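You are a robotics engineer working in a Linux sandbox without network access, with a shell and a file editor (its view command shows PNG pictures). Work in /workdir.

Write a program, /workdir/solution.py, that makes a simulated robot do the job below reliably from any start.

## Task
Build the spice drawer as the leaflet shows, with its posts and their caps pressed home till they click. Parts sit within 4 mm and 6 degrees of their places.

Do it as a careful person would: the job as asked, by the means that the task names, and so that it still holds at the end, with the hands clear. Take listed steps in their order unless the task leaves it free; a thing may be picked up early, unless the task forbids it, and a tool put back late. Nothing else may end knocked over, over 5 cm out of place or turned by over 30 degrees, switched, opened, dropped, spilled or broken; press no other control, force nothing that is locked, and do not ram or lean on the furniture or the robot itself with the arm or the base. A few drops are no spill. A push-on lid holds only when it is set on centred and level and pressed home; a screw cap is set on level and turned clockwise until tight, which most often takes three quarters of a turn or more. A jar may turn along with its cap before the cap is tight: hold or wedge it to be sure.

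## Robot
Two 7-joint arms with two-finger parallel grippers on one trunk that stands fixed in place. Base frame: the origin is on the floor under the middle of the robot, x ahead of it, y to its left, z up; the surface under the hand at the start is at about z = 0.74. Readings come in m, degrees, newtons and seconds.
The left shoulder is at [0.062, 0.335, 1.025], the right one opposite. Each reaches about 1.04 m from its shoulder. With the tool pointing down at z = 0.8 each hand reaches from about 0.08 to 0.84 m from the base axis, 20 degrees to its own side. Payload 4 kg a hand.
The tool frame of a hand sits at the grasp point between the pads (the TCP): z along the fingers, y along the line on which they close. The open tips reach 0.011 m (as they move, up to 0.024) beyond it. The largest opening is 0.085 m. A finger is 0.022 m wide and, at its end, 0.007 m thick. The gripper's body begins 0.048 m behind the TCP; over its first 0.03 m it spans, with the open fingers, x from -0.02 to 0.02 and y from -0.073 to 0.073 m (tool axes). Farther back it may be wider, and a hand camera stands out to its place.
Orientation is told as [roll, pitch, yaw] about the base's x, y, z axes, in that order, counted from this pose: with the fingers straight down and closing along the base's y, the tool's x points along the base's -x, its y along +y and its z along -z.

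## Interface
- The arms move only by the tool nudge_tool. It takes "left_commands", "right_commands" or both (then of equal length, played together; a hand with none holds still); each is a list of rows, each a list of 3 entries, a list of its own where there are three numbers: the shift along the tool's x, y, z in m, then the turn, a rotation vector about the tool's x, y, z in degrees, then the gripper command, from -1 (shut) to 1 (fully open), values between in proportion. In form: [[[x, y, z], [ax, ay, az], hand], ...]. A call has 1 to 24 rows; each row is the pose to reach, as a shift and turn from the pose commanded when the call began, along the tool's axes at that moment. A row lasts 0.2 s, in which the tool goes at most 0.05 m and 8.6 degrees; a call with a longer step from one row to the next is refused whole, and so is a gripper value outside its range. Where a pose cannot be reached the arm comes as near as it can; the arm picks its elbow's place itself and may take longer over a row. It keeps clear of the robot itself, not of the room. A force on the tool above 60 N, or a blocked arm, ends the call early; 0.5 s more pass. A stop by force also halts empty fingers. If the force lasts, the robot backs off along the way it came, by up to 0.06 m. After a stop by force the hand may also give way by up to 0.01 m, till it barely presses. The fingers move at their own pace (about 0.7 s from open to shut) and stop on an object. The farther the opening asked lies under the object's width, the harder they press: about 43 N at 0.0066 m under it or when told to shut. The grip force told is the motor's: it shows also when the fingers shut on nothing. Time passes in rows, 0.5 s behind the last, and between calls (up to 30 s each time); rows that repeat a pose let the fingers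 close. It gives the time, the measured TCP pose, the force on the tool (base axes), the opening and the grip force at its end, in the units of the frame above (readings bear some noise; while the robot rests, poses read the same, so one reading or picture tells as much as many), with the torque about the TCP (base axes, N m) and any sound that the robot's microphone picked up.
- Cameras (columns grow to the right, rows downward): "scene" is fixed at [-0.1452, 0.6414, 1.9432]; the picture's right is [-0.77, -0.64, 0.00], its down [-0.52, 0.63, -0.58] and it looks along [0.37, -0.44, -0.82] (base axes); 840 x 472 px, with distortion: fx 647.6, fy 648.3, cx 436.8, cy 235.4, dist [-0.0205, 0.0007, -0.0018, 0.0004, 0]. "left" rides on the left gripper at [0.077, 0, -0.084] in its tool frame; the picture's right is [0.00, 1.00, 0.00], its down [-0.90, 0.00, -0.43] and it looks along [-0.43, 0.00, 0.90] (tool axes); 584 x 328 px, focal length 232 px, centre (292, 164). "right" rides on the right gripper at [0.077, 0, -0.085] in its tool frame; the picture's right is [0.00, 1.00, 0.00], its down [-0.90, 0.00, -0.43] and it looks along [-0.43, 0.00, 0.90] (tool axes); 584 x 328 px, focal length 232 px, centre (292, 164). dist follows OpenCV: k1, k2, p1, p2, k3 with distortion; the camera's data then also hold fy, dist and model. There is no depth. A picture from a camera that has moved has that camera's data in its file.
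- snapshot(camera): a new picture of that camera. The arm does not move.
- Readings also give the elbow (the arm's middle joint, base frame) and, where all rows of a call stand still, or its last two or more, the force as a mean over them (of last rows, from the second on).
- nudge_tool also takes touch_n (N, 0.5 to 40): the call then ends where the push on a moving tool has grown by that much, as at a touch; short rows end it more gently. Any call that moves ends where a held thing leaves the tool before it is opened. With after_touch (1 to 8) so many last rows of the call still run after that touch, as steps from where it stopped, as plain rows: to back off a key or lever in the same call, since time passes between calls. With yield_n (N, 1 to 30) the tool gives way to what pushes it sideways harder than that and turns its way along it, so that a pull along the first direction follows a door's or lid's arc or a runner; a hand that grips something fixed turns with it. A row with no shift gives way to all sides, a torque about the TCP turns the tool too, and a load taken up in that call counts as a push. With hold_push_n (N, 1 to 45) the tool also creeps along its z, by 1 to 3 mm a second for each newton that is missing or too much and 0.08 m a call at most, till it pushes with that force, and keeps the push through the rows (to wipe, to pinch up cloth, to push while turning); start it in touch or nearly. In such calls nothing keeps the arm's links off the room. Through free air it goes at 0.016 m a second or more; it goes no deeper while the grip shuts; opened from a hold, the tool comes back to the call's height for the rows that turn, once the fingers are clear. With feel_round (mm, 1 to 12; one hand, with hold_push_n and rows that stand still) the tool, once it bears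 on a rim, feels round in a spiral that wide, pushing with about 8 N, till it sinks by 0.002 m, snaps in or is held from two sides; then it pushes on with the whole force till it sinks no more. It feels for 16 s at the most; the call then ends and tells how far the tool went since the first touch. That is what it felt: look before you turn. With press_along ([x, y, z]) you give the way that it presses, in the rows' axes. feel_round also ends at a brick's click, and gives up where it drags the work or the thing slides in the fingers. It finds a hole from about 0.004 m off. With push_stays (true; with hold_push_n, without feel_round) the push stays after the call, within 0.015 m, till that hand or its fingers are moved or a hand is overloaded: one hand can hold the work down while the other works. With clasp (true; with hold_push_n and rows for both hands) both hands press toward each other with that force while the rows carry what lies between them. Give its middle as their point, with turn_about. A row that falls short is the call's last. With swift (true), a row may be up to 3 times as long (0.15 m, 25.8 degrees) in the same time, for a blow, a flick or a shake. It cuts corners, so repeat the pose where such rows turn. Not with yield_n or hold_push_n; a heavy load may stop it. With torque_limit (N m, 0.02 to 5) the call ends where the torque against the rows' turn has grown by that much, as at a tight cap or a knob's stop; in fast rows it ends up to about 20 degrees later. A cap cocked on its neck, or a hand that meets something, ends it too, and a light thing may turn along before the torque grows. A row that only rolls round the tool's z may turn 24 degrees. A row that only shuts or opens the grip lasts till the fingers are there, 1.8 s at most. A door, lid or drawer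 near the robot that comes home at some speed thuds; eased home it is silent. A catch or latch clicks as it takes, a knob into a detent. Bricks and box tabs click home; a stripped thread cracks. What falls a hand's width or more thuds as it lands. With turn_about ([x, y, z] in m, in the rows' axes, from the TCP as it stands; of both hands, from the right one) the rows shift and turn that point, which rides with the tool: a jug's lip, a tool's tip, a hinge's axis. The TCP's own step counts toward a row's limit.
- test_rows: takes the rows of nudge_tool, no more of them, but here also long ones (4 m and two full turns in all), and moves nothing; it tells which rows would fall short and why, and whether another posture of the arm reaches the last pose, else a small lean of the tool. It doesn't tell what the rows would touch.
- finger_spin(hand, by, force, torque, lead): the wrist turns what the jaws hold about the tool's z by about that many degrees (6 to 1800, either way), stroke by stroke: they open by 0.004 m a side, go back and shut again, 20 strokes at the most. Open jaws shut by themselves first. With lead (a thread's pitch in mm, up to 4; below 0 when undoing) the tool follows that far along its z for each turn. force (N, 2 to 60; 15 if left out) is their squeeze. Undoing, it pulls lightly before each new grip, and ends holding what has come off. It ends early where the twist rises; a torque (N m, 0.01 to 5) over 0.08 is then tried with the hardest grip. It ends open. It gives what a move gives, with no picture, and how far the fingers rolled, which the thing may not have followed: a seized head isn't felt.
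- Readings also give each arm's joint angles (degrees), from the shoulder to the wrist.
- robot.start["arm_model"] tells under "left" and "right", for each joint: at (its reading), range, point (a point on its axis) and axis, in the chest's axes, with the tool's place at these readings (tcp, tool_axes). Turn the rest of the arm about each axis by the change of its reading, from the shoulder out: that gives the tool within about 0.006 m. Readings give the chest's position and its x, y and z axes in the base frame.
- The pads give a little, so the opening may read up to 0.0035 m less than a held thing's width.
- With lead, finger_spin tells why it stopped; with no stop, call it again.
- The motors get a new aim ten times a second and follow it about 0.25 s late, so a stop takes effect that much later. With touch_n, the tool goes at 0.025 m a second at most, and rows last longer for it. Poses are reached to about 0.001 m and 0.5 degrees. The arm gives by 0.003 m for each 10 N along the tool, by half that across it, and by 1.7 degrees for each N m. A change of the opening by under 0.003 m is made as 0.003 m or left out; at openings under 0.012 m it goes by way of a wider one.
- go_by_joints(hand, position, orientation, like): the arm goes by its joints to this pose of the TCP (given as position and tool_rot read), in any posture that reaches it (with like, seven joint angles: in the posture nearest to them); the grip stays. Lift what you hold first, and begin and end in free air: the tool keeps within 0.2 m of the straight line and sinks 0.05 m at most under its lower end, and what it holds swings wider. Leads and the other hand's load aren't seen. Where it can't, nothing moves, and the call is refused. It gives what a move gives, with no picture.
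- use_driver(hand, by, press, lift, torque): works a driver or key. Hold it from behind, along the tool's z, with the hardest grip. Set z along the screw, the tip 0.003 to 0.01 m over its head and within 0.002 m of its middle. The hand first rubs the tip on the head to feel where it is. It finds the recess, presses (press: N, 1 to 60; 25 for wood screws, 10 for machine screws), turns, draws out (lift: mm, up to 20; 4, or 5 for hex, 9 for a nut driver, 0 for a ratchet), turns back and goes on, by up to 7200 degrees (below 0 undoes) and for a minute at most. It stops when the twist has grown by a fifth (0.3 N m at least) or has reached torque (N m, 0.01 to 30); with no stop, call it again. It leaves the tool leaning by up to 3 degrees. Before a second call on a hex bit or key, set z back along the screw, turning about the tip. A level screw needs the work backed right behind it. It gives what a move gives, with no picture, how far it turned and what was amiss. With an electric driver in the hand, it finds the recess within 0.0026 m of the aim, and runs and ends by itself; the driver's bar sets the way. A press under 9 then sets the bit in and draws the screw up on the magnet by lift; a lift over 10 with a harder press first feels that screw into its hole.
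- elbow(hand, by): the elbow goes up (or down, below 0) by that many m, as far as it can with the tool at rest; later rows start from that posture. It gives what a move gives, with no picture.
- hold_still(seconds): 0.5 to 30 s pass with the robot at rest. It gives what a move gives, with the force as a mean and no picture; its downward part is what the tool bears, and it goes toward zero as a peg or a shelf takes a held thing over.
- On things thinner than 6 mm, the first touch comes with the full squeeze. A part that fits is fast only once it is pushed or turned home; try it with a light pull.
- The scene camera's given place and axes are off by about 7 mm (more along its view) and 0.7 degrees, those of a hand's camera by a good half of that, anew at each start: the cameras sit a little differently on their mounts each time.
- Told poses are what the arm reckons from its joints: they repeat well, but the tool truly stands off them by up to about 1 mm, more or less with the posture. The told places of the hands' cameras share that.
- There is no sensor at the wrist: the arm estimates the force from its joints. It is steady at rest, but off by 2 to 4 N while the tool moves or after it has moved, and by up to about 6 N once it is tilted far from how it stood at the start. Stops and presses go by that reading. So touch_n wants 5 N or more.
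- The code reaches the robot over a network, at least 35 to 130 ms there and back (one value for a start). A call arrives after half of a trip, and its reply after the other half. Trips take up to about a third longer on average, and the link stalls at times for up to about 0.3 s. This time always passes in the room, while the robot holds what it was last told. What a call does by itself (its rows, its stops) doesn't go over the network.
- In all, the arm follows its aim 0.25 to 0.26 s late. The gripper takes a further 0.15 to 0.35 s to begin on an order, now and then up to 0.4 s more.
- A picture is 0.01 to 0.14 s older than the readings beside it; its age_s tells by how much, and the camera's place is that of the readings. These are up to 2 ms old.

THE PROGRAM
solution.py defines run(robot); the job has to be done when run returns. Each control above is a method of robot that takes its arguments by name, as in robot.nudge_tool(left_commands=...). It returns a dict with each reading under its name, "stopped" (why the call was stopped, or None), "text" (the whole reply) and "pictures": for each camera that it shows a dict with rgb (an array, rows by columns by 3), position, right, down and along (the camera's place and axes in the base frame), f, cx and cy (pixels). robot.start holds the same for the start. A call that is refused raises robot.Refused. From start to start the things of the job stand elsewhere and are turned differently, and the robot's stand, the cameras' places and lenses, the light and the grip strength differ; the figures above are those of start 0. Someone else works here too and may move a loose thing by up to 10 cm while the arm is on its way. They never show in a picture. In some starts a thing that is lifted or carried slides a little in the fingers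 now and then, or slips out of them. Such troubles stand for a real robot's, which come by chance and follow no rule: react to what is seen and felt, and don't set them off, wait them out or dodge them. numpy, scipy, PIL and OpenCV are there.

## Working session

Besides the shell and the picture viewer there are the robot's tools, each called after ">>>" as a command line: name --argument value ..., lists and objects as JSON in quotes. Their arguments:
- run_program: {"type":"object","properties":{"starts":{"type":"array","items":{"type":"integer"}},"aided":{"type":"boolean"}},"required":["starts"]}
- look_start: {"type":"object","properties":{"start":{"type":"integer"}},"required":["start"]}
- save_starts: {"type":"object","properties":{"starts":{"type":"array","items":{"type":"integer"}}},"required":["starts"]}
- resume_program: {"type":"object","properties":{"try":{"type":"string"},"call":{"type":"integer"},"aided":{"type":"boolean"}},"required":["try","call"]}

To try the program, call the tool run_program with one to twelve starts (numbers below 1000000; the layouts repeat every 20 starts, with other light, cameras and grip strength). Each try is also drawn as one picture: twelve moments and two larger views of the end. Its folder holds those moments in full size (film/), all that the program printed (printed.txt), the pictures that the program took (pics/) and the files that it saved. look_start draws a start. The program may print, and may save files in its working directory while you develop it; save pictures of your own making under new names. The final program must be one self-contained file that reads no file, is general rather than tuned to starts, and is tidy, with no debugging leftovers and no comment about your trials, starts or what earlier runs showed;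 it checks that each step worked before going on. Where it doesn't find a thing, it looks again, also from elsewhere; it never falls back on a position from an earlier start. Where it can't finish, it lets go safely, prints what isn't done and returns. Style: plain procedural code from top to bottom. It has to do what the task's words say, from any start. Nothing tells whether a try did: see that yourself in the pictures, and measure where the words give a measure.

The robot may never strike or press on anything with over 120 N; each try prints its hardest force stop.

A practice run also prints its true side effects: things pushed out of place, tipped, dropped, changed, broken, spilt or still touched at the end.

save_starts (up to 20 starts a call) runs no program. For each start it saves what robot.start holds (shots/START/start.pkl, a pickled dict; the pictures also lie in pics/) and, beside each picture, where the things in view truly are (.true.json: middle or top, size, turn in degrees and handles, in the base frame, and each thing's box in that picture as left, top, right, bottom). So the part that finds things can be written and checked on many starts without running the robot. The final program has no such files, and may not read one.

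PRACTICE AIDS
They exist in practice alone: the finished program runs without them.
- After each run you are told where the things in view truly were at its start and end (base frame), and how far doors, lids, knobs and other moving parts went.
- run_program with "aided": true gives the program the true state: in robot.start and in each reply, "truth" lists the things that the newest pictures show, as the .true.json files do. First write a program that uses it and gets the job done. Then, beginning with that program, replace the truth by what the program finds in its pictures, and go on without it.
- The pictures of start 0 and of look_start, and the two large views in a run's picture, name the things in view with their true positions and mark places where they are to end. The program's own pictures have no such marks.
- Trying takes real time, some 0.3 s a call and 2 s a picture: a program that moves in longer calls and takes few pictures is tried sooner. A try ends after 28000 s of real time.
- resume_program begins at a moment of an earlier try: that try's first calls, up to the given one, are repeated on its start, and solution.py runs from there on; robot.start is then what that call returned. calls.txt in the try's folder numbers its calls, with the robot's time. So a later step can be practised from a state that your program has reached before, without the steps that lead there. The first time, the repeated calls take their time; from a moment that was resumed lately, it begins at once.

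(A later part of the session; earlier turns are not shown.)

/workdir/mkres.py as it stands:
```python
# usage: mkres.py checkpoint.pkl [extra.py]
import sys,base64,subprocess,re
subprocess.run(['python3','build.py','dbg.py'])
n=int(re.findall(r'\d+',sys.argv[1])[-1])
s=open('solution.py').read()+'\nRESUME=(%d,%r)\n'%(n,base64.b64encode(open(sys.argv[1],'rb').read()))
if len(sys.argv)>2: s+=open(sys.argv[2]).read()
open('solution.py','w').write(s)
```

```bash
cd /workdir && cat src/c_vision.py src/d_finding.py
```

```text
# ---------------------------------------------------------------- pictures


def edge_field(rgb):
    """For each pixel, an edge's normal as (cos, sin) of twice its angle, scaled by its clarity."""
    smooth = cv2.GaussianBlur(np.log(rgb + 25), (0, 0), 0.7)
    across = cv2.Sobel(smooth, cv2.CV_32F, 1, 0) / 8
    down = cv2.Sobel(smooth, cv2.CV_32F, 0, 1) / 8
    xx, xy, yy = (across * across).sum(2), (across * down).sum(2), (down * down).sum(2)
    floor = max(10 * np.median(xx + yy), 0.025 ** 2)
    return np.dstack([xx - yy, 2 * xy]) / (xx + yy + floor)[..., None]


def make_view(hand, picture):
    told = np.eye(4)
    axes = np.column_stack([picture["right"], picture["down"], picture["along"]])
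    told[:3, :3], told[:3, 3] = Rotation.from_matrix(axes).as_matrix(), picture["position"]
    rgb = np.asarray(picture["rgb"], np.float32)
    world.last_view[hand] = SimpleNamespace(
        hand=hand, told=told, focal=picture["f"], centre=np.array([picture["cx"], picture["cy"]]) - 0.5,
        rgb=rgb, edges=edge_field(rgb), tool=measured(hand),
        hands=[(measured(each), hand_boxes(opening_of(each))[:11 if each == hand else None])
               for each in HANDS])
    return world.last_view[hand]


def take_view(hand):
    return make_view(hand, world.robot.snapshot(camera=hand)["pictures"][hand])


def camera_of(view):
    return view.told @ world.camera_fix[view.hand]


def project(view, points):
    """Pixels of points, and their depths."""
    local = transform(inverse(camera_of(view)), points)
    depth = np.maximum(local[:, 2], MM)
    return local[:, :2] / depth[:, None] * view.focal + view.centre, depth


def sample(image, pixels, interpolation=cv2.INTER_LINEAR):
    return cv2.remap(image, pixels.astype(np.float32), None, interpolation)


def in_picture(view, pixels, margin=3):
    height, width = view.rgb.shape[:2]
    return ((pixels > margin) & (pixels < [width - 1 - margin, height - 1 - margin])).all(-1)


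def hidden(view, points, blockers):
    """Which points lie behind one of the blockers (pose, boxes) or behind a hand."""
    result = np.zeros(len(points), bool)
    for place, boxes in [*blockers, *view.hands]:
        into = inverse(place)
        start = transform(into, points)
        ray = transform(into, camera_of(view)[:3, 3]) - start + 1e-9
        low = (boxes[:, 0] + 0.1 * MM - start[:, None]) / ray[:, None]
        high = (boxes[:, 1] - 0.1 * MM - start[:, None]) / ray[:, None]
        enter, leave = np.minimum(low, high).max(2), np.maximum(low, high).min(2)
        result |= ((enter < leave) & (leave > 0.004) & (enter < 1)).any(1)
    return result


def visible_edges(view, bodies, blockers):
    """The edge points of the bodies (shape, pose) that the view shows, with their directions."""
    points = np.vstack([transform(place, shape.points) for shape, place in bodies])
    directions = np.vstack([shape.directions @ place[:3, :3].T for shape, place in bodies])
    rays = points - camera_of(view)[:3, 3]
    rays /= np.linalg.norm(rays, axis=1, keepdims=True)
    pixels, depth = project(view, points)
    keep = in_picture(view, pixels) & (depth > 0.02) & (np.abs((rays * directions).sum(1)) < 0.985)
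    points, directions = points[keep], directions[keep]
    keep = ~hidden(view, points, [*blockers, *((place, shape.boxes) for shape, place in bodies)])
    return points[keep], directions[keep]


def edge_geometry(view, points, directions, frame):
    """Pixels and normals of edge points, and how the pixels follow a small move of the frame."""
    pixels, depth = project(view, points)
    axes = camera_of(view)[:3, :3].T
    slope = (pixels - view.centre) / view.focal
    follow_point = (axes[:2] - slope[:, :, None] * axes[2]) * (view.focal / depth)[:, None, None]
    tangents = np.einsum("nij,nj->ni", follow_point, directions)
    tangents /= np.linalg.norm(tangents, axis=1, keepdims=True)
    by_shift = follow_point @ frame[:3, :3]
    by_turn = np.cross(transform(inverse(frame), points)[:, None], by_shift) * np.pi / 180
    return pixels, tangents[:, ::-1] * [1, -1], np.concatenate([by_shift, by_turn], axis=2)


def edge_support(view, pixels, normals):
    """How clearly the picture has an edge with that normal there, from -1 to 1."""
    field = sample(view.edges, pixels)
    return (field[..., 0] * (normals[:, 0] ** 2 - normals[:, 1] ** 2)
            + field[..., 1] * 2 * normals[:, 0] * normals[:, 1])


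def edge_offsets(view, pixels, normals, radius):
    """How far along its normal the nearest clear edge lies from each pixel, and a weight."""
    steps = np.arange(-radius - 1, radius + 1.01, 0.5)
    line = pixels[:, None] + steps[:, None] * normals[:, None]
    tangents = (normals[:, ::-1] * [1, -1])[:, None]
    profile = sum(sample(view.rgb, line + side * tangents, cv2.INTER_CUBIC) for side in (-1, 0, 1))
    slope = np.linalg.norm(profile[:, 2:] - profile[:, :-2], axis=2)
    before, here, after = slope[:, :-2], slope[:, 1:-1], slope[:, 2:]
    support = edge_support(view, line[:, 2:-2].transpose(1, 0, 2), normals).T
    merit = (here >= before) & (here >= after)
    merit = merit * np.maximum(support, 0) * np.exp(-0.5 * (steps[2:-2] / radius) ** 2) * here ** 0.5
    rows, best = np.arange(len(pixels)), merit.argmax(1)
    before, here, after = before[rows, best], here[rows, best], after[rows, best]
    offsets = steps[2:-2][best] + 0.25 * (before - after) / np.minimum(before - 2 * here + after, -1e-6)
    return np.clip(offsets, -radius, radius), np.maximum(support[rows, best], 0) * (merit[rows, best] > 0)


def moved_by(frame, step):
    """The motion in the base frame that moves frame by step (shift and turn along its axes)."""
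    return frame @ pose(step[:3], step[3:]) @ inverse(frame)


def sweep(bodies, frame, views, blockers, spans, count):
    """Distinct steps of the frame, within the spans, that put many edge points on edges."""
    seen = [(view, *visible_edges(view, bodies, blockers)) for view in views]
    seen = [(view, *edge_geometry(view, points, directions, frame))
            for view, points, directions in seen if len(points)]
    if not seen or not any(spans):
        return []
    pace = np.sqrt(np.vstack([(jacobian ** 2).sum(1) for *_, jacobian in seen]).mean(0))
    sizes = np.ceil(np.array(spans) * pace / 1.1)
    while np.prod(2 * sizes + 1) > 20000:
        sizes = np.ceil(sizes * 0.9 - 0.3 * (sizes > 1))
    axes = [np.linspace(-span, span, int(2 * size + 1)) for span, size in zip(spans, sizes)]
    steps = np.stack(np.meshgrid(*axes), axis=-1).reshape(-1, 6).astype(np.float32)
    total = np.zeros(len(steps))
    for view, pixels, normals, jacobian in seen:
        shifts = (steps @ jacobian.reshape(-1, 6).T.astype(np.float32)).reshape(len(steps), -1, 2)
        total += edge_support(view, shifts + pixels.astype(np.float32), normals).sum(1)
    peaks = []
    for _ in range(count):
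        peaks.append(steps[total.argmax()].astype(float))
        total[np.linalg.norm((steps - peaks[-1]) * pace, axis=1) < 2.5] = -np.inf
    return peaks


def refine(bodies, frame, views, blockers, first, spread):
    """Move the bodies by a first step of the frame, then onto the nearest edges, held by spread."""
    motion = moved_by(frame, first)
    bodies, frame = [(shape, motion @ place) for shape, place in bodies], motion @ frame
    seen = [(view, *visible_edges(view, bodies, blockers)) for view in views]
    seen = [entry for entry in seen if len(entry[1])]
    stiffness, step, hits = np.diag(1 / np.array(spread) ** 2), np.zeros(6), []
    for radius in (2.5, 2, 1.5, 1.5, 1.5):
        matrix, vector, hits, now = stiffness.copy(), -stiffness @ step, [], moved_by(frame, step)
        for view, points, directions in seen:
            pixels, normals, jacobian = edge_geometry(
                view, transform(now, points), directions @ now[:3, :3].T, now @ frame)
            offsets, weights = edge_offsets(view, pixels, normals, radius)
            hits += list((weights > 0.25) & (np.abs(offsets) < 0.9))
            weights = weights / (1 + (offsets / (0.35 * radius)) ** 2)
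            rows = np.einsum("ni,nij->nj", normals, jacobian)
            matrix += rows.T @ (rows * weights[:, None])
            vector += rows.T @ (offsets * weights)
        step = step + np.linalg.solve(matrix, vector)
    return SimpleNamespace(motion=moved_by(frame, step) @ motion, share=sum(hits) / max(len(hits), 1),
                           count=len(hits), merit=sum(hits) - 0.35 * len(hits))


def fit(bodies, frame, views, blockers, spans, spread, guesses=2):
    """The motion that makes the edges of the bodies (shape, pose) match the views.

    The frame is searched within the spans, but a match away from where the bodies are
    thought to be has to be clearly better. Also tells the share of edge points on edges.
    """
    near = refine(bodies, frame, views, blockers, np.zeros(6), spread)
    near.merit += 3 + 0.03 * near.count
    others = [refine(bodies, frame, views, blockers, step, spread)
              for step in sweep(bodies, frame, views, blockers, spans, guesses)]
    return max([near, *others], key=lambda result: result.merit)


def fit_camera(hand, views, bottom):
    """Find how the camera sits on its mount, together with the pose of the bottom it sees."""
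    shape = SHAPES["bottom"]
    stiffness = np.diag(1 / np.array([6 * MM] * 3 + [0.7] * 3 + [0.05, 0.05, 1e-6, 1e-3, 1e-3, 10]) ** 2)
    for radius in (10, 8, 6, 4, 3, 2, 1.5, 1.5, 1.5):
        fix = world.camera_fix[hand]
        matrix, hits = stiffness.copy(), []
        vector = -stiffness @ np.concatenate([fix[:3, 3], turn_of(fix), np.zeros(6)])
        for view in views:
            points, directions = visible_edges(view, [(shape, bottom)], [])
            top = transform(inverse(bottom), points)[:, 2] > -0.1 * MM
            if not top.any():
                continue
            pixels, normals, by_bottom = edge_geometry(view, points[top], directions[top], bottom)
            by_camera = -edge_geometry(view, points[top], directions[top], camera_of(view))[2]
            offsets, weights = edge_offsets(view, pixels, normals, radius)
            hits.append((weights > 0.25) & (np.abs(offsets) < 0.6))
            weights = weights / (1 + (offsets / (0.3 * radius)) ** 2)
            rows = np.einsum("ni,nij->nj", normals, np.concatenate([by_camera, by_bottom], axis=2))
            matrix += rows.T @ (rows * weights[:, None])
            vector += rows.T @ (offsets * weights)
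        step = np.linalg.solve(matrix, vector)
        world.camera_fix[hand] = fix @ pose(step[:3], step[3:6])
        bottom = bottom @ pose(step[6:9], step[9:])
    return bottom, np.concatenate(hits).mean() if hits else 0.0


# ---------------------------------------------------------------- finding the parts

TABLE_Z, MAT_Z, RACK_Z = 0.740, 0.743, 0.744
CELL = 2 * MM
COUNTS = {"post": 4, "front": 1, "back": 1, "long divider": 1, "side": 2, "short divider": 3,
          "long rail": 2, "short rail": 2, "cap": 4}
COLOURS = {  # against the white of the bottom: log of brightness, log of red over blue
    "bottom": (0, 0), "post": (-0.3, -0.05), "front": (-0.5, -0.3), "back": (-0.55, 0.72),
    "side": (-0.55, 0.72), "short divider": (-1.05, 0.5), "long divider": (-1.05, 0.5),
    "long rail": (0, -0.05), "short rail": (0, -0.05), "cap": (-1.3, -0.1), "table": (-0.3, 0.3)}


def new_part(kind, place):
    return SimpleNamespace(kind=kind, shape=SHAPES[kind], place=place, built=False, checked=False, vague=False)


def all_but(*parts):
    return [part for part in world.parts if not any(part is other for other in parts)]


def loose(kind=None):
    return [part for part in world.parts if not part.built and kind in (None, part.kind)]


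def built(*kinds):
    return [part for part in world.parts if part.built and (not kinds or part.kind in kinds)]


def lose(part):
    world.parts = all_but(part)
    world.lost.append(part)
    world.searched = False


def is_astray(part):
    """Whether a part is tipped over or rests on other things."""
    return part.place[2, 2] < 0.995 or part.place[2, 3] + part.shape.low[2] > RACK_Z + 4 * MM


def blockers_but(*parts):
    return [(part.place, part.shape.boxes) for part in all_but(*parts)]


def likeness(kind, colours, tolerance=0.6):
    logs = np.log(colours + 0.02)
    brightness, warmth = COLOURS[kind]
    return np.exp(-0.5 * ((logs.mean(-1) - brightness) / tolerance) ** 2
                  - 0.5 * ((logs[..., 0] - logs[..., 2] - warmth) / 0.18) ** 2)


def top_view(views, height, region):
    """The views laid onto a level plane: their mean edge field and colour, and their weight."""
    size = np.round((region[1] - region[0]) / (4 * CELL)).astype(int)
    coarse = np.stack(np.meshgrid(*map(np.arange, size)), axis=-1).reshape(-1, 2) * 4 + 1.5
    coarse = np.column_stack([coarse * CELL + region[0], np.full(len(coarse), height)])
    plane = np.array([[CELL, 0, region[0, 0]], [0, CELL, region[0, 1]], [0, 0, height], [0, 0, 1]])
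    total = np.zeros((*4 * size[::-1], 6), np.float32)
    for view in views:
        camera = camera_of(view)
        pixels, depth = project(view, coarse)
        weight = 0.027 * (camera[2, 3] - height) / np.linalg.norm(coarse - camera[:3, 3], axis=1) ** 4
        near = in_picture(view, pixels, 8) & (depth > 0.02) & (weight > 0.08)
        if not near.any():
            continue
        near[near] = ~hidden(view, coarse[near], blockers_but())
        weight = (np.minimum(weight, 1) * near).reshape(size[::-1]).astype(np.float32)
        weight = cv2.resize(cv2.erode(weight, np.ones((2, 2))), None, fx=4, fy=4)[..., None]
        lens = np.diag([view.focal, view.focal, 1.0])
        lens[:2, 2] = view.centre
        flat = cv2.warpPerspective(view.rgb, lens @ inverse(camera)[:3] @ plane, tuple(4 * size),
                                   flags=cv2.INTER_LINEAR | cv2.WARP_INVERSE_MAP)
        total += weight * np.dstack([edge_field(flat), flat / world.white[view.hand], 0 * weight + 1])
    weight = total[..., 5:]
    return total[..., :2] / (weight + 0.2), total[..., 2:5] / (weight + 1e-6), weight[..., 0]


def floors_of(kind):
    """Rails and caps are laid out on the table, the other parts mostly in racks."""
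    return [TABLE_Z] if kind in ("long rail", "short rail", "cap") else [TABLE_Z, RACK_Z]


def likely_places(kind, views, region):
    """Where the top of an upright part shows its outline and colour, best first."""
    shape = SHAPES[kind]
    rest = pose((0, 0, (MAT_Z if kind == "bottom" else floors_of(kind)[-1]) - shape.low[2]))
    points, directions = transform(rest, shape.points), shape.directions
    level = np.abs(directions[:, 2]) < 0.1
    level &= points[:, 2] > points[level, 2].max() - MM
    edges, colours, _ = top_view(views, points[level, 2].max(), region)
    rim, slants = points[level, :2], np.arctan2(directions[level, 1], directions[level, 0])
    middle, half = rim.mean(0), np.ptp(rim, axis=0) / 2
    face = middle + (rim - middle) * np.where(half < 4 * MM, 0, 0.7)
    outermost = np.abs(rim - middle) > half - MM
    around = (rim + 6 * MM * np.sign(rim - middle) * outermost)[outermost.any(1)]
    radius = int(np.linalg.norm(around, axis=1).max() / CELL) + 2
    maps = np.pad(np.dstack([edges, likeness(kind, colours)]), [(radius, radius)] * 2 + [(0, 0)])
    best = np.zeros(edges.shape[:2], np.float32)
    best_yaw = best.copy()
    for yaw in np.arange(0, np.pi, min(2 / radius, 0.15)):
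        into_cells = np.array([[np.cos(yaw), np.sin(yaw)], [-np.sin(yaw), np.cos(yaw)]]) / CELL
        template = np.zeros((2 * radius + 1, 2 * radius + 1, 3), np.float32)
        for spots, channel, values in ((rim, 0, -np.cos(2 * (slants + yaw))),
                                       (rim, 1, -np.sin(2 * (slants + yaw))),
                                       (face, 2, 0.7), (around, 2, -0.35)):
            columns, rows = np.round(spots @ into_cells + radius).astype(int).T
            np.add.at(template, (rows, columns, channel), values / len(spots))
        score = cv2.matchTemplate(maps, template, cv2.TM_CCORR)
        best_yaw[score > best], best = yaw, np.maximum(best, score)
    places = []
    while best.max() > 0.4 and len(places) < 16:
        row, column = np.unravel_index(best.argmax(), best.shape)
        cell, yaw = np.array([column, row]), best_yaw[row, column]
        places.append((best.max(), flat_pose(*region[0] + cell * CELL, 0, np.degrees(yaw)) @ rest))
        reach = 0.6 * radius * np.array([np.cos(yaw), np.sin(yaw)])
        cv2.line(best, np.int32(cell - reach), np.int32(cell + reach), 0, 12)
    return places


def nearest_views(views, point, count=8):
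    views = [view for view in views if in_picture(view, project(view, point[None])[0], -40)[0]]
    return sorted(views, key=lambda view: np.linalg.norm(view.told[:3, 3] - point))[:count]


def refit(part, views, spans, *ignored):
    """Correct a loose part's pose; spans are along it, across it, up, and about the vertical."""
    middle = middle_of(part)
    radius = np.linalg.norm(part.shape.high - part.shape.low) / 2
    frame = flat_pose(*middle, yaw_of(part.place))
    result = fit([(part.shape, part.place)], frame, nearest_views(views, middle), blockers_but(part, *ignored),
                 [*spans[:3], 0, 0, np.degrees(spans[3] / radius)], [3 * MM, 3 * MM, MM if spans[2] else 1e-5, 0.01, 0.01, 3])
    result.place = result.motion @ part.place
    return result


def overlaps(shape, place, margin):
    """Whether a part would be inside a known one, grown by the margin."""
    core = np.clip(shape.outline, shape.low + 2 * MM, shape.high - 2 * MM)
    return any((box_distance(transform(inverse(other.place) @ place, core), other.shape.hull).min(1)
                < margin).mean() > 0.1 for other in world.parts)


def find_upright(kind, views, region):
    """Add the parts of a kind that stand as they are laid out to the known ones, the others to the lost."""
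    shape, doubtful = SHAPES[kind], [SimpleNamespace(share=0, place=world.parts[0].place)]
    for score, place in likely_places(kind, views, region):
        if len(loose(kind)) == COUNTS[kind] or overlaps(shape, place, 4 * MM):
            continue
        fits = [refit(new_part(kind, place @ pose(turn=(0, 0, turn))), views, np.array([6, 2, 3, 2]) * MM)
                for turn in ((0, 180) if kind in ("front", "back") else (0,))]
        best = max(fits, key=lambda result: result.share)
        debug(kind, score, best.share, best.count, best.place[:3, 3], yaw_of(best.place))
        if best.share < 0.45:
            doubtful.append(best)
            continue
        low = best.place[2, 3] + shape.low[2]
        floor = min(floors_of(kind), key=lambda height: abs(height - low))
        world.parts.append(new_part(kind, raised(best.place, floor - low)))
        if floor == RACK_Z:
            world.fixed.append(rack_under(world.parts[-1]))
    hint = max(doubtful, key=lambda result: result.share).place
    world.lost += [new_part(kind, hint) for _ in range(COUNTS[kind] - len(loose(kind)))]


def region_round(point, reach):
    return np.array([point[:2] - reach, point[:2] + reach])


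def looking_at(point, distance, heading, tilt):
    """The tool pose whose camera looks at the point."""
    tool = tool_pose((0, 0, 0), heading, tilt)
    return shifted(tool, point - tool[:3, :3] @ (CAMERA_IN_TOOL + distance * CAMERA_VIEW))


def within_reach(hand, tool):
    """This pose, or one as near to it as the arm reaches with ease."""
    for _ in range(15):
        if strain_at(hand, tool) < 3:
            break
        tool = shifted(tool, 0.02 * unit((world.arms[hand][0] + [0.35, 0, 0] - tool[:3, 3]) * [1, 1, 0]))
    return tool


def look_from(hand, tool):
    travel(hand, within_reach(hand, tool))
    return take_view(hand)


def look_round(hand, point):
    """Views of a point on the table, from above and from all sides."""
    cloud, views = obstacles(world.parts), []
    for lean in [(0, 0, 0)] + [(20 * np.cos(way), 20 * np.sin(way), 0) for way in np.arange(6) * np.pi / 3]:
        choices = []
        for heading in range(0, 360, 30):
            wanted = pose((*point[:2], TABLE_Z), lean) @ looking_at(np.zeros(3), 0.32, heading, 25)
            tool = within_reach(hand, raised(wanted, world.ceiling - SAFE_Z))
            choices.append((strain_at(hand, tool) + 25 * gap_between(wanted, tool)[0]
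                            + gap_between(world.aim[hand], tool)[1] / 60, tool))
        for cost, tool in sorted(choices, key=lambda choice: choice[0]):
            if np.isfinite(cost) and clearance(tool, WIDE_OPEN, cloud) > 0.014 and arm_gap(hand, tool) > 0.16:
                views.append(look_from(hand, tool))
                break
    return views


def resting_pose(hand):
    return tool_pose((0.48 if holds(hand) else 0.33, 0.5 * SIDE[hand], 1.08), -110 * SIDE[hand], 0)


def go_to_rest(hand):
    if gap_between(world.aim[hand], resting_pose(hand))[0] > 2 * MM:
        travel(hand, resting_pose(hand))


def find_bottom(hand):
    for x, y in (0.58, 0), (0.5, 0.15), (0.5, -0.15), (0.68, -0.1), (0.68, 0.1):
        point = np.array([x, y, TABLE_Z])
        view = look_from(hand, looking_at(point, 0.4, -90 * SIDE[hand], 25))
        for score, place in likely_places("bottom", [view], region_round(point, 0.36))[:1]:
            debug("bottom", score, place[:3, 3], yaw_of(place))
            if score > 0.7:
                return place, view
    raise Trouble("the drawer's bottom is not in sight")


def white_of(views, bottom):
    spots = transform(bottom, np.array([[0.06 * a, 0.04 * b, 0] for a, b in CORNERS]))
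    return np.median([sample(view.rgb, project(view, spots)[0][None]) for view in views], axis=(0, 1, 2))


def survey(hand):
    """Look at the bottom from all round and over the hand's half of the table; calibrate."""
    bottom, view = find_bottom(hand)
    middle, side, views = bottom[:3, 3], SIDE[hand], [view]
    for distance, heading, tilt in (0.3, 130, 0), (0.3, 180, 0), (0.36, 90, 45), (0.3, 40, 10), (
            0.32, 0, 45), (0.25, -20, 20):
        views.append(look_from(hand, looking_at(middle, distance, -heading * side, tilt)))
    for x, y in [(0.12, y) for y in (0.05, 0.2, 0.35, 0.5)] + [(-0.15, y) for y in (0.5, 0.35, 0.2, 0.05)]:
        views.append(look_from(hand, looking_at(middle + [x, y * side, 0], 0.35, -30 * side, 25)))
    go_to_rest(hand)
    world.camera_fix[hand] = np.eye(4)
    bottom = fit_camera(hand, views[:7], bottom)[0]
    bottom, share = fit_camera(hand, views, bottom)
    world.white[hand] = white_of(views[:7], bottom)
    debug(hand, share, bottom[:3, 3], yaw_of(bottom), world.camera_fix[hand][:3, 3] * 1e3)
    if share < 0.62:
        raise Trouble("the pictures of the drawer's bottom do not agree")
    return bottom, views


def map_table(views, region):
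    """Find the bare stretches of the table, and the leaflet that leans behind the bottom."""
    colours, weight = top_view(views, TABLE_Z, region)[1:]
    logs = np.log(cv2.GaussianBlur(colours, (0, 0), 1) + 0.02)
    rough = np.linalg.norm(cv2.morphologyEx(logs, cv2.MORPH_GRADIENT, np.ones((3, 3))), axis=2) > 0.2
    bare = (likeness("table", colours, 1.5) > 0.5) & ~rough & (weight > 0.2)
    specks = cv2.connectedComponentsWithStats(np.uint8(~bare))
    bare |= specks[2][specks[1], cv2.CC_STAT_AREA] < 60
    world.room = cv2.distanceTransform(np.pad(np.uint8(bare), 1), cv2.DIST_L2, 5)[1:-1, 1:-1] * CELL
    world.region = region

    paper = np.uint8((likeness("bottom", colours, 1.5) > 0.5) & (weight > 0.1))
    bottom = world.parts[0]
    outline = np.int32((transform(bottom.place, bottom.shape.outline)[:, :2] - region[0]) / CELL)
    cv2.fillConvexPoly(paper, cv2.convexHull(outline), 0)
    paper[:, :int(outline[:, 0].mean())] = 0
    paper = cv2.morphologyEx(paper, cv2.MORPH_OPEN, np.ones((11, 11)))
    rows = np.flatnonzero(paper.any(1))
    if len(rows) < 50:
        return
    edge = np.column_stack([paper[rows].argmax(1), rows]) * CELL + region[0]
    quarter = len(edge) // 4
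    steps = edge[quarter:] - edge[:-quarter]
    frame = flat_pose(0, 0, TABLE_Z, -np.degrees(np.median(np.arctan2(steps[:, 0], steps[:, 1]))))
    edge = edge @ frame[:2, :2]
    foot = np.median(edge[:, 0])
    along = edge[np.abs(edge[:, 0] - foot) < 12 * MM, 1]
    up, along = (each.ravel() for each in np.meshgrid(
        np.arange(0, 0.32, 0.012), np.arange(along.min() - 0.01, along.max() + 0.02, 0.012)))
    world.fixed.append(transform(frame, np.column_stack([foot + 0.45 * up, along, 0.008 + 0.9 * up])))
```

```bash
cd /workdir && cat src/d_stray.py; cat ev.sh summ.py; python3 mkres.py runs/023_start207/ck_0343.pkl; ls runs/023_start207
```

```text
# ---------------------------------------------------------------- finding what has fallen or been moved


def straight_edges(view):
    """The rays to both ends of each straight edge in the picture."""
    logs = np.log(view.rgb + 25)
    detector = cv2.createLineSegmentDetector(scale=1.0, quant=1.5)
    found = []
    for channel in (100 * logs.mean(2) - 320, 250 * (logs[..., 0] - logs[..., 1]) + 100):
        lines = detector.detect(np.uint8(np.clip(cv2.GaussianBlur(channel, (0, 0), 0.8), 0, 255)))[0]
        found += [] if lines is None else list(lines.reshape(-1, 2, 2))
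    ends = np.array([line for line in found if np.linalg.norm(line[0] - line[1]) > 14]).reshape(-1, 2, 2)
    return np.dstack([(ends - view.centre) / view.focal, np.ones((len(ends), 2))]) @ camera_of(view)[:3, :3].T


def support_along(view, points, directions, blur=0):
    """How clearly the view shows edges at these points (any array of them) that run these ways."""
    local = np.float32(transform(inverse(camera_of(view)), points))
    ways = np.float32(directions @ camera_of(view)[:3, :3])
    slope = local[..., :2] / np.maximum(local[..., 2:], MM)
    x, y = np.moveaxis(ways[..., :2] - slope * ways[..., 2:], -1, 0)
    pixels = (slope * view.focal + view.centre).reshape(-1, 2)
    rows = np.resize(pixels, (len(pixels) // 1000 + 1, 1000, 2))
    field = sample(cv2.GaussianBlur(view.edges, (0, 0), blur) if blur else view.edges, rows)
    field = field.reshape(-1, 2)[:len(pixels)].reshape(slope.shape)
    return (field[..., 0] * (y * y - x * x) - field[..., 1] * 2 * x * y) / (x * x + y * y + 0.01)


def lines_in_space(views):
    """The ends of the straight edges that several views agree on and that no known part explains."""
    seen = [(camera_of(view)[:3, 3], straight_edges(view)) for view in views]
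    lines, scores = [], []
    for eye, rays in seen:
        eyes = np.vstack([np.tile(other, (len(each), 1)) for other, each in seen if each is not rays]) - eye
        others = np.vstack([each for _, each in seen if each is not rays])
        planes = unit(np.cross(others[:, 0], others[:, 1]))
        offsets = (planes * eyes).sum(1)
        for pair in rays:
            ends = (offsets[:, None] / (planes @ pair.T + 1e-12))[..., None] * pair
            middles = ends.mean(1) - eyes
            between = (np.cross(others[:, 0], middles) * np.cross(middles, others[:, 1])).sum(1) > 0
            over_table = (np.abs(eye[2] + ends[..., 2] - TABLE_Z - 0.098) < 0.102).all(1)
            ends = eye + ends[between & over_table & (np.abs(offsets) > 0.025)]
            if len(ends):
                points = np.linspace(ends[:, 0], ends[:, 1], 10, axis=1)[:, 1:-1]
                ways = unit(ends[:, 1:] - ends[:, :1])
                score = np.mean([support_along(view, points, ways) for view in views], axis=(0, 2))
                lines.append(ends[score.argmax()])
                scores.append(score.max())
    lines, scores, kept = np.reshape(lines, (-1, 2, 3)), np.array(scores), []
    for place, boxes in blockers_but():
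        points = transform(inverse(place), np.linspace(lines[:, 0], lines[:, 1], 5).reshape(-1, 3))
        scores[(box_distance(points, boxes).min(1) < 2.5 * MM).reshape(5, -1).mean(0) > 0.7] = 0
    while scores.max(initial=0) > 0.25:
        start, end = lines[scores.argmax()]
        kept.append((start, end))
        in_line = np.linalg.norm(np.cross(lines - start, unit(end - start)), axis=2).max(1) < 2 * MM
        near = np.linalg.norm(lines.mean(1) - (start + end) / 2, axis=1) < np.linalg.norm(end - start)
        scores[in_line & near] = 0
    return kept


def outline_scores(half, places, views):
    """For each pose of a box about its middle, how well the edges that face the views match them."""
    points, directions = box_edges([np.array([-half, half])], lambda length: np.arange(0.1, 1, 0.2))
    faces = np.sign(points) * (1 - directions)
    turns, middles = places[:, :3, :3].transpose(0, 2, 1), places[:, None, :3, 3]
    total, count = 0, 0
    for view in views:
        eyes = np.einsum("nij,nkj->nki", turns, camera_of(view)[:3, 3] - middles)
        facing = (faces * eyes > half).any(2) * np.sqrt(directions @ half)
        total += (facing * support_along(view, points @ turns + middles, directions @ turns)).sum(1)
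        count += facing.sum(1)
    return total / count


def boxes_on(start, end, half, views):
    """The best poses of a box, long along its x, that has this line as an edge; each with its score."""
    along = Rotation.align_vectors([unit(end - start)], [[1, 0, 0]])[0].as_rotvec(degrees=True)
    count = int(6.3 * np.linalg.norm(half[1:]) / (1.5 * MM)) + 12
    rolls = np.tile(np.eye(4), (count, 1, 1))
    rolls[:, :3, :3] = Rotation.from_rotvec(np.arange(count)[:, None] * [2 * np.pi / count, 0, 0]).as_matrix()
    places = np.concatenate([pose((start + end) / 2, along) @ rolls @ pose(half * [0, 1, side]) for side in (-1, 1)])
    sunk = places[:, 2, 3] - np.abs(places[:, 2, 1:3]) @ half[1:] < TABLE_Z - 4 * MM
    scores = outline_scores(half, places, views) - sunk
    scores[(scores < np.roll(scores, 1)) | (scores < np.roll(scores, -1))] = -1
    play = abs(half[0] - np.linalg.norm(end - start) / 2) + 6 * MM
    slides = np.array([pose((shift, 0, 0)) for shift in np.arange(-play, play, 1.5 * MM)])
    for place in places[scores.argsort()[-5:]]:
        scores = outline_scores(half, place @ slides, views)
        yield scores.max(), place @ slides[scores.argmax()]


def settle(shape, place, frame, views, slide):
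    """Correct a pose in all ways, searching so far along the frame's x."""
    result = fit([(shape, place)], frame, views, blockers_but(), [slide, 0, 0, 0, 0, 0], [3 * MM] * 3 + [5] * 3, 1)
    result.place, result.frame = result.motion @ place, result.motion @ frame
    return result


def colour_match(kind, half, place, views):
    """How much the faces that a box shows to the views have the colour of this kind of part."""
    if kind == "post":  # its bare metal mirrors whatever is near
        return 0.5
    spots = np.array([spot for spot in product((-1, -0.6, 0, 0.6, 1), repeat=3) if (np.abs(spot) == 1).sum() == 1])
    points, blockers = transform(place, spots * half), [*blockers_but(), (place, np.array([[-half, half]]))]
    total, count = 0, 1e-9
    for view in views:
        pixels = project(view, points)[0]
        areas = (np.abs(spots) == 1) @ (1 / half) * (in_picture(view, pixels) & ~hidden(view, points, blockers))
        total += areas @ likeness(kind, sample(view.rgb, pixels[None])[0] / world.white[view.hand], 0.8)
        count += areas.sum()
    return total / count


def plausibility(part, place):
    """A part falls the shortest way, and more often the right way up."""
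    shifts = transform(place, part.shape.corners) - transform(part.place, part.shape.corners)
    shifts[:, 2] -= shifts[:, 2].mean()
    return 10 * place[2, 2] - 0.2 * np.linalg.norm(shifts, axis=1).mean() / MM


def find_anywhere(part, lines, views, point):
    """The pose of a lost part near the point, from the lines that could be its long edges; or None."""
    body = part.shape.hull[0]
    half = np.sort(body[1] - body[0])[::-1] / 2
    plain = make_shape([np.array([-half, half])])
    guesses = [guess for start, end in lines if 0.4 < np.linalg.norm(end - start) / half[0] < 2.4
               for guess in boxes_on(start, end, half, views)]
    places = []
    for _, place in sorted(guesses, key=lambda guess: -guess[0]):
        if len(places) < 20 and not overlaps(plain, place, 0) and all(
                gap_between(place, other)[0] > 4 * MM for other in places):
            places.append(place)
    boxes = [settle(plain, place, place, views, 0) for place in places]
    flips = [turn @ pose(-body.mean(0)) for turn in QUARTER_TURNS
             if np.allclose(np.abs(turn[:3, :3] @ (body[1] - body[0])), 2 * half)]
    best, least = None, 0.17 - 0.01 * min(world.troubles, 4)
    for each in sorted(boxes, key=lambda result: -result.merit)[:4]:
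        result = max((settle(part.shape, each.place @ flip, each.place, views, 10 * MM) for flip in flips),
                     key=lambda result: result.merit + plausibility(part, result.place))
        quality = (result.share * outline_scores(half, result.frame[None], views)[0]
                   * colour_match(part.kind, half, result.frame, views) ** 0.25
                   * np.exp(-(np.linalg.norm(result.frame[:2, 3] - point[:2]) / 0.25) ** 2)
                   * 0.85 ** sum(np.linalg.norm(result.frame[:3, 3] - spot) < 0.01 for spot in world.finds))
        debug("  candidate", part.kind, quality, result.share, result.frame[:3, 3], result.place[2, :3])
        if quality > least and not overlaps(plain, result.frame, 0):
            best, least = result.place, quality
    return best


def drawer_guess(views):
    """The motion on the table after which the drawer's edges best match the views."""
    bottom, parts = world.parts[0].place, built()
    seen = []
    for view in views[::2]:
        points, directions = visible_edges(view, [(part.shape, part.place) for part in parts], [])
        step = len(points) // 250 + 1
        seen.append((view, points[::step], directions[::step]))
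    shifts = np.array(list(product(*[np.arange(-0.125, 0.126, 0.005)] * 2, [0])))
    guesses = []
    for yaw in range(-30, 31, 2):
        turn = moved_by(bottom, np.array([0, 0, 0, 0, 0, yaw]))
        total = sum(support_along(view, transform(turn, points) + shifts[:, None], directions @ turn[:3, :3].T, 1.5).sum(1)
                    for view, points, directions in seen)
        guesses.append((total.max(), shifted(turn, shifts[total.argmax()])))
    return max(guesses, key=lambda guess: guess[0])[1]
for d in "$@"; do echo "== $d $(cat $d/printed.txt)"; grep -E "TROUBLE|NOTE|park|HANDOVER|taken|Error|dragged|!!" $d/debug.txt | grep -v "left the tool\|thud" | sed -E 's/ +/ /g; s/ heading.*HANDOVER/ HANDOVER/; s/NOTE //' | cut -c1-${W:-130}; done
import sys,re
for d in sys.argv[1:]:
    print('==',d); cur=None
    def flush():
        if cur: print(cur['head'],'| tries',cur['line'],'looks',cur['hold']//2,'minshare %.2f'%cur['ms'],'maxfix %.1f/%.1f'%(cur['mx'],cur['mp']),cur['press'],cur['placed'],*cur['x'])
    for l in open(d+'/debug.txt'):
        w=l.split()
        if 'BUILD' in l:
            flush(); m=re.match(r'\s*([\d.]+) BUILD ([a-z ]+) (left|right) ([\d.]+)',l)
            cur=dict(head='%4.0f %-13s %s %s'%(float(m[1]),m[2],m[3][0],m[4]),line=0,hold=0,ms=1,mx=0,mp=0,press='',placed='',x=[])
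        elif 'TROUBLE' in l or '!!' in l or 'park' in l or 'Error' in l or 'site' in l or 'NOTE' in l:
            (cur['x'].append('\n      '+l.strip()[:170]) if cur else print(l.strip()[:170]))
        elif not cur or len(w)<2: continue
        elif w[1]=='line': cur['line']+=1
        elif w[1]=='hold':
            cur['hold']+=1; n=[float(x) for x in re.findall(r'-?\d+\.?\d*',l)]
            cur['ms']=min(cur['ms'],n[1]); cur['mx']=max(cur['mx'],abs(n[3]),abs(n[5])); cur['mp']=max(cur['mp'],abs(n[7]))
        elif w[1]=='press':
            n=[float(x) for x in re.findall(r'-?\d+\.?\d*',l)]; cur['press']='F%.0f'%n[6]
        elif w[1]=='placed':
            n=[float(x) for x in re.findall(r'-?\d+\.?\d*',l)]; cur['placed']='placed %.2f [%.1f %.1f %.1f]'%(n[1],*n[3:6])
    flush()
calls.txt
ck_0126.pkl
ck_0171.pkl
ck_0215.pkl
ck_0257.pkl
ck_0300.pkl
ck_0343.pkl
ck_0370.pkl
ck_0397.pkl
ck_0424.pkl
ck_0451.pkl
ck_0478.pkl
ck_0505.pkl
debug.txt
film
film.png
log.pkl
log_00.pkl
log_01.pkl
pics
printed.txt
replies.txt
solution.py
```

>>> resume_program --try "023_start207" --call 343 --aided true

```text
start 207: the program ran to its end; ended at 1683 s after 707 calls; force stops 0; side effects: none; picture: runs/025_start207/film.png
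truly, at the start (base frame, m): drawer bottom middle [0.535, -0.1, 0.751], turned -90.0 degrees; drawer front middle [0.515, 0.118, 0.777], turned 0.0 degrees; drawer back middle [0.515, 0.178, 0.777], turned -180.0 degrees; drawer side middle [0.595, -0.315, 0.777], turned 0.0 degrees; long rail middle [0.594, 0.273, 0.747], turned -6.0 degrees; short rail middle [0.342, -0.119, 0.747], turned -99.0 degrees; drawer side middle [0.595, -0.36, 0.777], turned 0.0 degrees; long rail middle [0.58, 0.373, 0.747], turned 10.0 degrees; short rail middle [0.396, -0.169, 0.747], turned -85.0 degrees; short divider middle [0.595, -0.405, 0.773], turned 0.0 degrees; short divider middle [0.595, -0.45, 0.773], turned 0.0 degrees; short divider middle [0.555, -0.541, 0.769], turned 3.0 degrees; long divider middle [0.515, 0.23, 0.773], turned 0.0 degrees; corner post middle [0.455, -0.32, 0.796], turned -90.0 degrees; corner post middle [0.455, -0.38, 0.796], turned -90.0 degrees; corner post middle [0.455, -0.44, 0.796], turned -90.0 degrees
truly, at the end (base frame, m): drawer bottom middle [0.535, -0.1, 0.751], turned -90.0 degrees; drawer front middle [0.442, -0.1, 0.792], turned -90.0 degrees; drawer back middle [0.619, -0.099, 0.792], turned 90.0 degrees; drawer side middle [0.535, -0.235, 0.792], turned 0.0 degrees; long rail middle [0.449, -0.1, 0.832], turned -90.0 degrees; short rail middle [0.535, 0.036, 0.832], turned -180.0 degrees; drawer side middle [0.535, 0.037, 0.792], turned 0.0 degrees; long rail middle [0.621, -0.099, 0.832], turned -90.0 degrees; short rail middle [0.534, -0.236, 0.832], turned 180.0 degrees; short divider middle [0.535, -0.165, 0.788], turned 0.0 degrees; short divider middle [0.535, -0.1, 0.788], turned 0.0 degrees; short divider middle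 [0.535, -0.035, 0.788], turned 0.0 degrees; long divider middle [0.535, -0.1, 0.788], turned -90.0 degrees; corner post middle [0.621, -0.236, 0.799], turned -90.0 degrees; corner post middle [0.449, 0.036, 0.799], turned -90.0 degrees; corner post middle [0.621, 0.036, 0.799], turned -90.0 degrees
DONE 21
```

```bash
cd /workdir && sh ev.sh runs/025_start207; head -40 runs/025_start207/debug.txt | cut -c1-200; python3 summ.py runs/025_start207 | cut -c1-160
```

```text
== runs/025_start207 DONE 21
CK 344 669.3
 669.3 BUILD front left 4.727 [0.51 0.11] to [ 0.45 -0.1 ] heading 0.015 tilt 5.0 [31.26  0.   70.11] 0.068 
 680.7   confirm front 0.723 282 [-0.37 -0.99  0.  ]
 682.3   confirm front 0.683 567 [0.16 0.21 0.  ]
 688.8   confirm front 0.685 835 [0.23 0.22 0.  ]
 701.1   gripped 5.9 [-0.42  4.3   1.02] [-1.07  0.13 -0.17] [-1.6 -4.9 -1.1]
 709.1   watch 1.358 [ 0.62 -0.27  0.97]
 715.5   drawer left 0.672 458 [-0.99 -0.18  0.  ] [-0.   -0.   -0.05]
 715.5   drawer right 0.727 662 [0.23 0.35 0.24] [-0.    0.01  0.08]
 715.5   hold 0.748 278 [-0.76  0.35 -0.99] [-0.28  0.55  0.03]
 715.5   hold 0.794 349 [-0.25  0.18  0.01] [-0.3   0.1   0.22]
 717.5   drawer left 0.659 343 [-0.01 -0.02  0.  ] [-0.  0. -0.]
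 717.5   drawer right 0.703 650 [0.23 0.42 0.29] [-0.    0.03  0.08]
 717.5   hold 0.825 280 [-0.37  0.19  0.36] [-0.16 -0.04  0.01]
 717.5   hold 0.836 354 [ 0.12 -0.33 -0.27] [-0.04  0.03  0.06]
 718.8   line
 720.2   sunk -0.268 [-1.1  2.7  0.6] [-0.09 -0.14  0.27]
 720.2   drawer left 0.717 269 [-0.11 -0.17 -0.  ] [-0.    0.    0.02]
 720.2   drawer right 0.695 623 [0.36 0.52 0.37] [-0.    0.03  0.05]
 720.2   hold 0.773 278 [0.2  0.64 0.09] [-0.1   0.05 -0.04]
 720.2   hold 0.77 352 [ 0.18 -0.3  -0.36] [0.11 0.06 0.  ]
 720.2   level 85.5 -0.268 0.674
 727.5   sunk 1.797 [-2.3  4.3  4.8] [-0.4  -0.21  0.12]
 727.5   drawer left 0.754 65 [-0.17  0.17 -0.  ] [0.   0.   0.28]
 727.5   drawer right 0.643 608 [0.28 0.49 0.15] [ 0.    0.04 -0.22]
 727.5   hold 0.754 236 [-0.06 -0.09  0.74] [-0.03 -0.34 -0.1 ]
 727.5   hold 0.729 310 [-0.   -0.2  -0.18] [ 0.01 -0.01  0.07]
 727.5   level 0.0 1.797 1.392
 730.8   drawer left 0.68 813 [ 0.47  0.   -0.  ] [-0.    0.   -0.29]
 730.8   drawer right 0.68 872 [-0.07  0.48 -0.19] [0.   0.04 0.05]
 730.8   placed front 0.697 429 [0.81 0.67 0.13] [-0.    0.   -0.01]
 773.3   drawer right 0.656 5836 [0.45 0.32 0.  ] [0.   0.   0.05]
 773.3   placed front 0.622 1613 [0.82 0.69 0.  ] [-0.    0.    0.01]
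CK 407 773.3
 773.3 BUILD back left 0.51 [0.52 0.18] to [ 0.62 -0.1 ] heading -0.005 tilt 15.0 [-30.13   0.    60.27] 0.022 
 791.9   confirm back 0.651 189 [-0.36 -0.78  0.  ]
 793.4   confirm back 0.682 330 [-0.09 -0.01  0.  ]
 797.7   confirm back 0.705 444 [0.09 0.09 0.  ]
 803.5   gripped 5.9 [-0.3   0.14  0.2 ] [-0.09 -0.1  -0.07] [-0.3  4.3  1.7]
 812.9   watch 1.077 [ 0.44 -0.27  0.97]
== runs/025_start207
 669 front         l 4.727 | tries 1 looks 4 minshare 0.73 maxfix 1.0/0.6  placed 0.62 [0.8 0.7 0.0]
 773 back          l 0.51 | tries 1 looks 4 minshare 0.73 maxfix 0.3/0.3  placed 0.63 [0.9 0.7 0.0]
 872 side          r 0.456 | tries 1 looks 4 minshare 0.69 maxfix 0.2/0.1  placed 0.92 [-0.2 0.5 0.1]
 928 side          r 0.057 | tries 1 looks 4 minshare 0.71 maxfix 0.6/0.1  placed 0.84 [0.4 0.2 0.1]
 979 short divider r 0.086 | tries 1 looks 5 minshare 0.70 maxfix 0.6/0.2  placed 0.85 [-1.0 0.6 -0.3]
1030 short divider r 0.455 | tries 1 looks 5 minshare 0.68 maxfix 0.8/0.2  placed 0.81 [-0.2 -0.2 -0.2]
1081 short divider r 0.06 | tries 1 looks 5 minshare 0.70 maxfix 0.4/0.2  placed 0.78 [-0.2 -0.0 0.2]
1132 long divider  l 0.578 | tries 1 looks 6 minshare 0.56 maxfix 1.6/0.4  placed 0.82 [-0.4 0.2 0.7]
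1201 long rail     l 0.434 | tries 1 looks 4 minshare 0.59 maxfix 0.9/0.3  placed 0.70 [-0.5 -0.1 -0.0]
1250 long rail     l 1.183 | tries 1 looks 4 minshare 0.72 maxfix 0.7/1.3  placed 0.70 [-0.1 -0.2 -0.1]
1304 short rail    l 0.362 | tries 1 looks 4 minshare 0.55 maxfix 1.1/0.3  placed 0.74 [0.4 -0.2 -0.2]
1349 short rail    r 0.386 | tries 1 looks 4 minshare 0.57 maxfix 0.2/0.1  placed 0.78 [-0.8 -0.2 0.1]
1412 cap           r 0.518 | tries 1 looks 2 minshare 0.66 maxfix 0.7/0.1 F20 placed 0.85 [0.1 -0.2 0.1]
1465 cap           r 0.614 | tries 1 looks 2 minshare 0.53 maxfix 0.6/0.1 F23 placed 0.82 [-0.3 -0.0 0.1]
1522 cap           l 0.564 | tries 1 looks 2 minshare 0.45 maxfix 1.1/0.1 F19 placed 0.68 [0.2 0.1 0.0]
1596 cap           r 0.712 | tries 1 looks 2 minshare 0.62 maxfix 0.5/0.1 F20 placed 0.39 [0.4 0.1 0.0]
```

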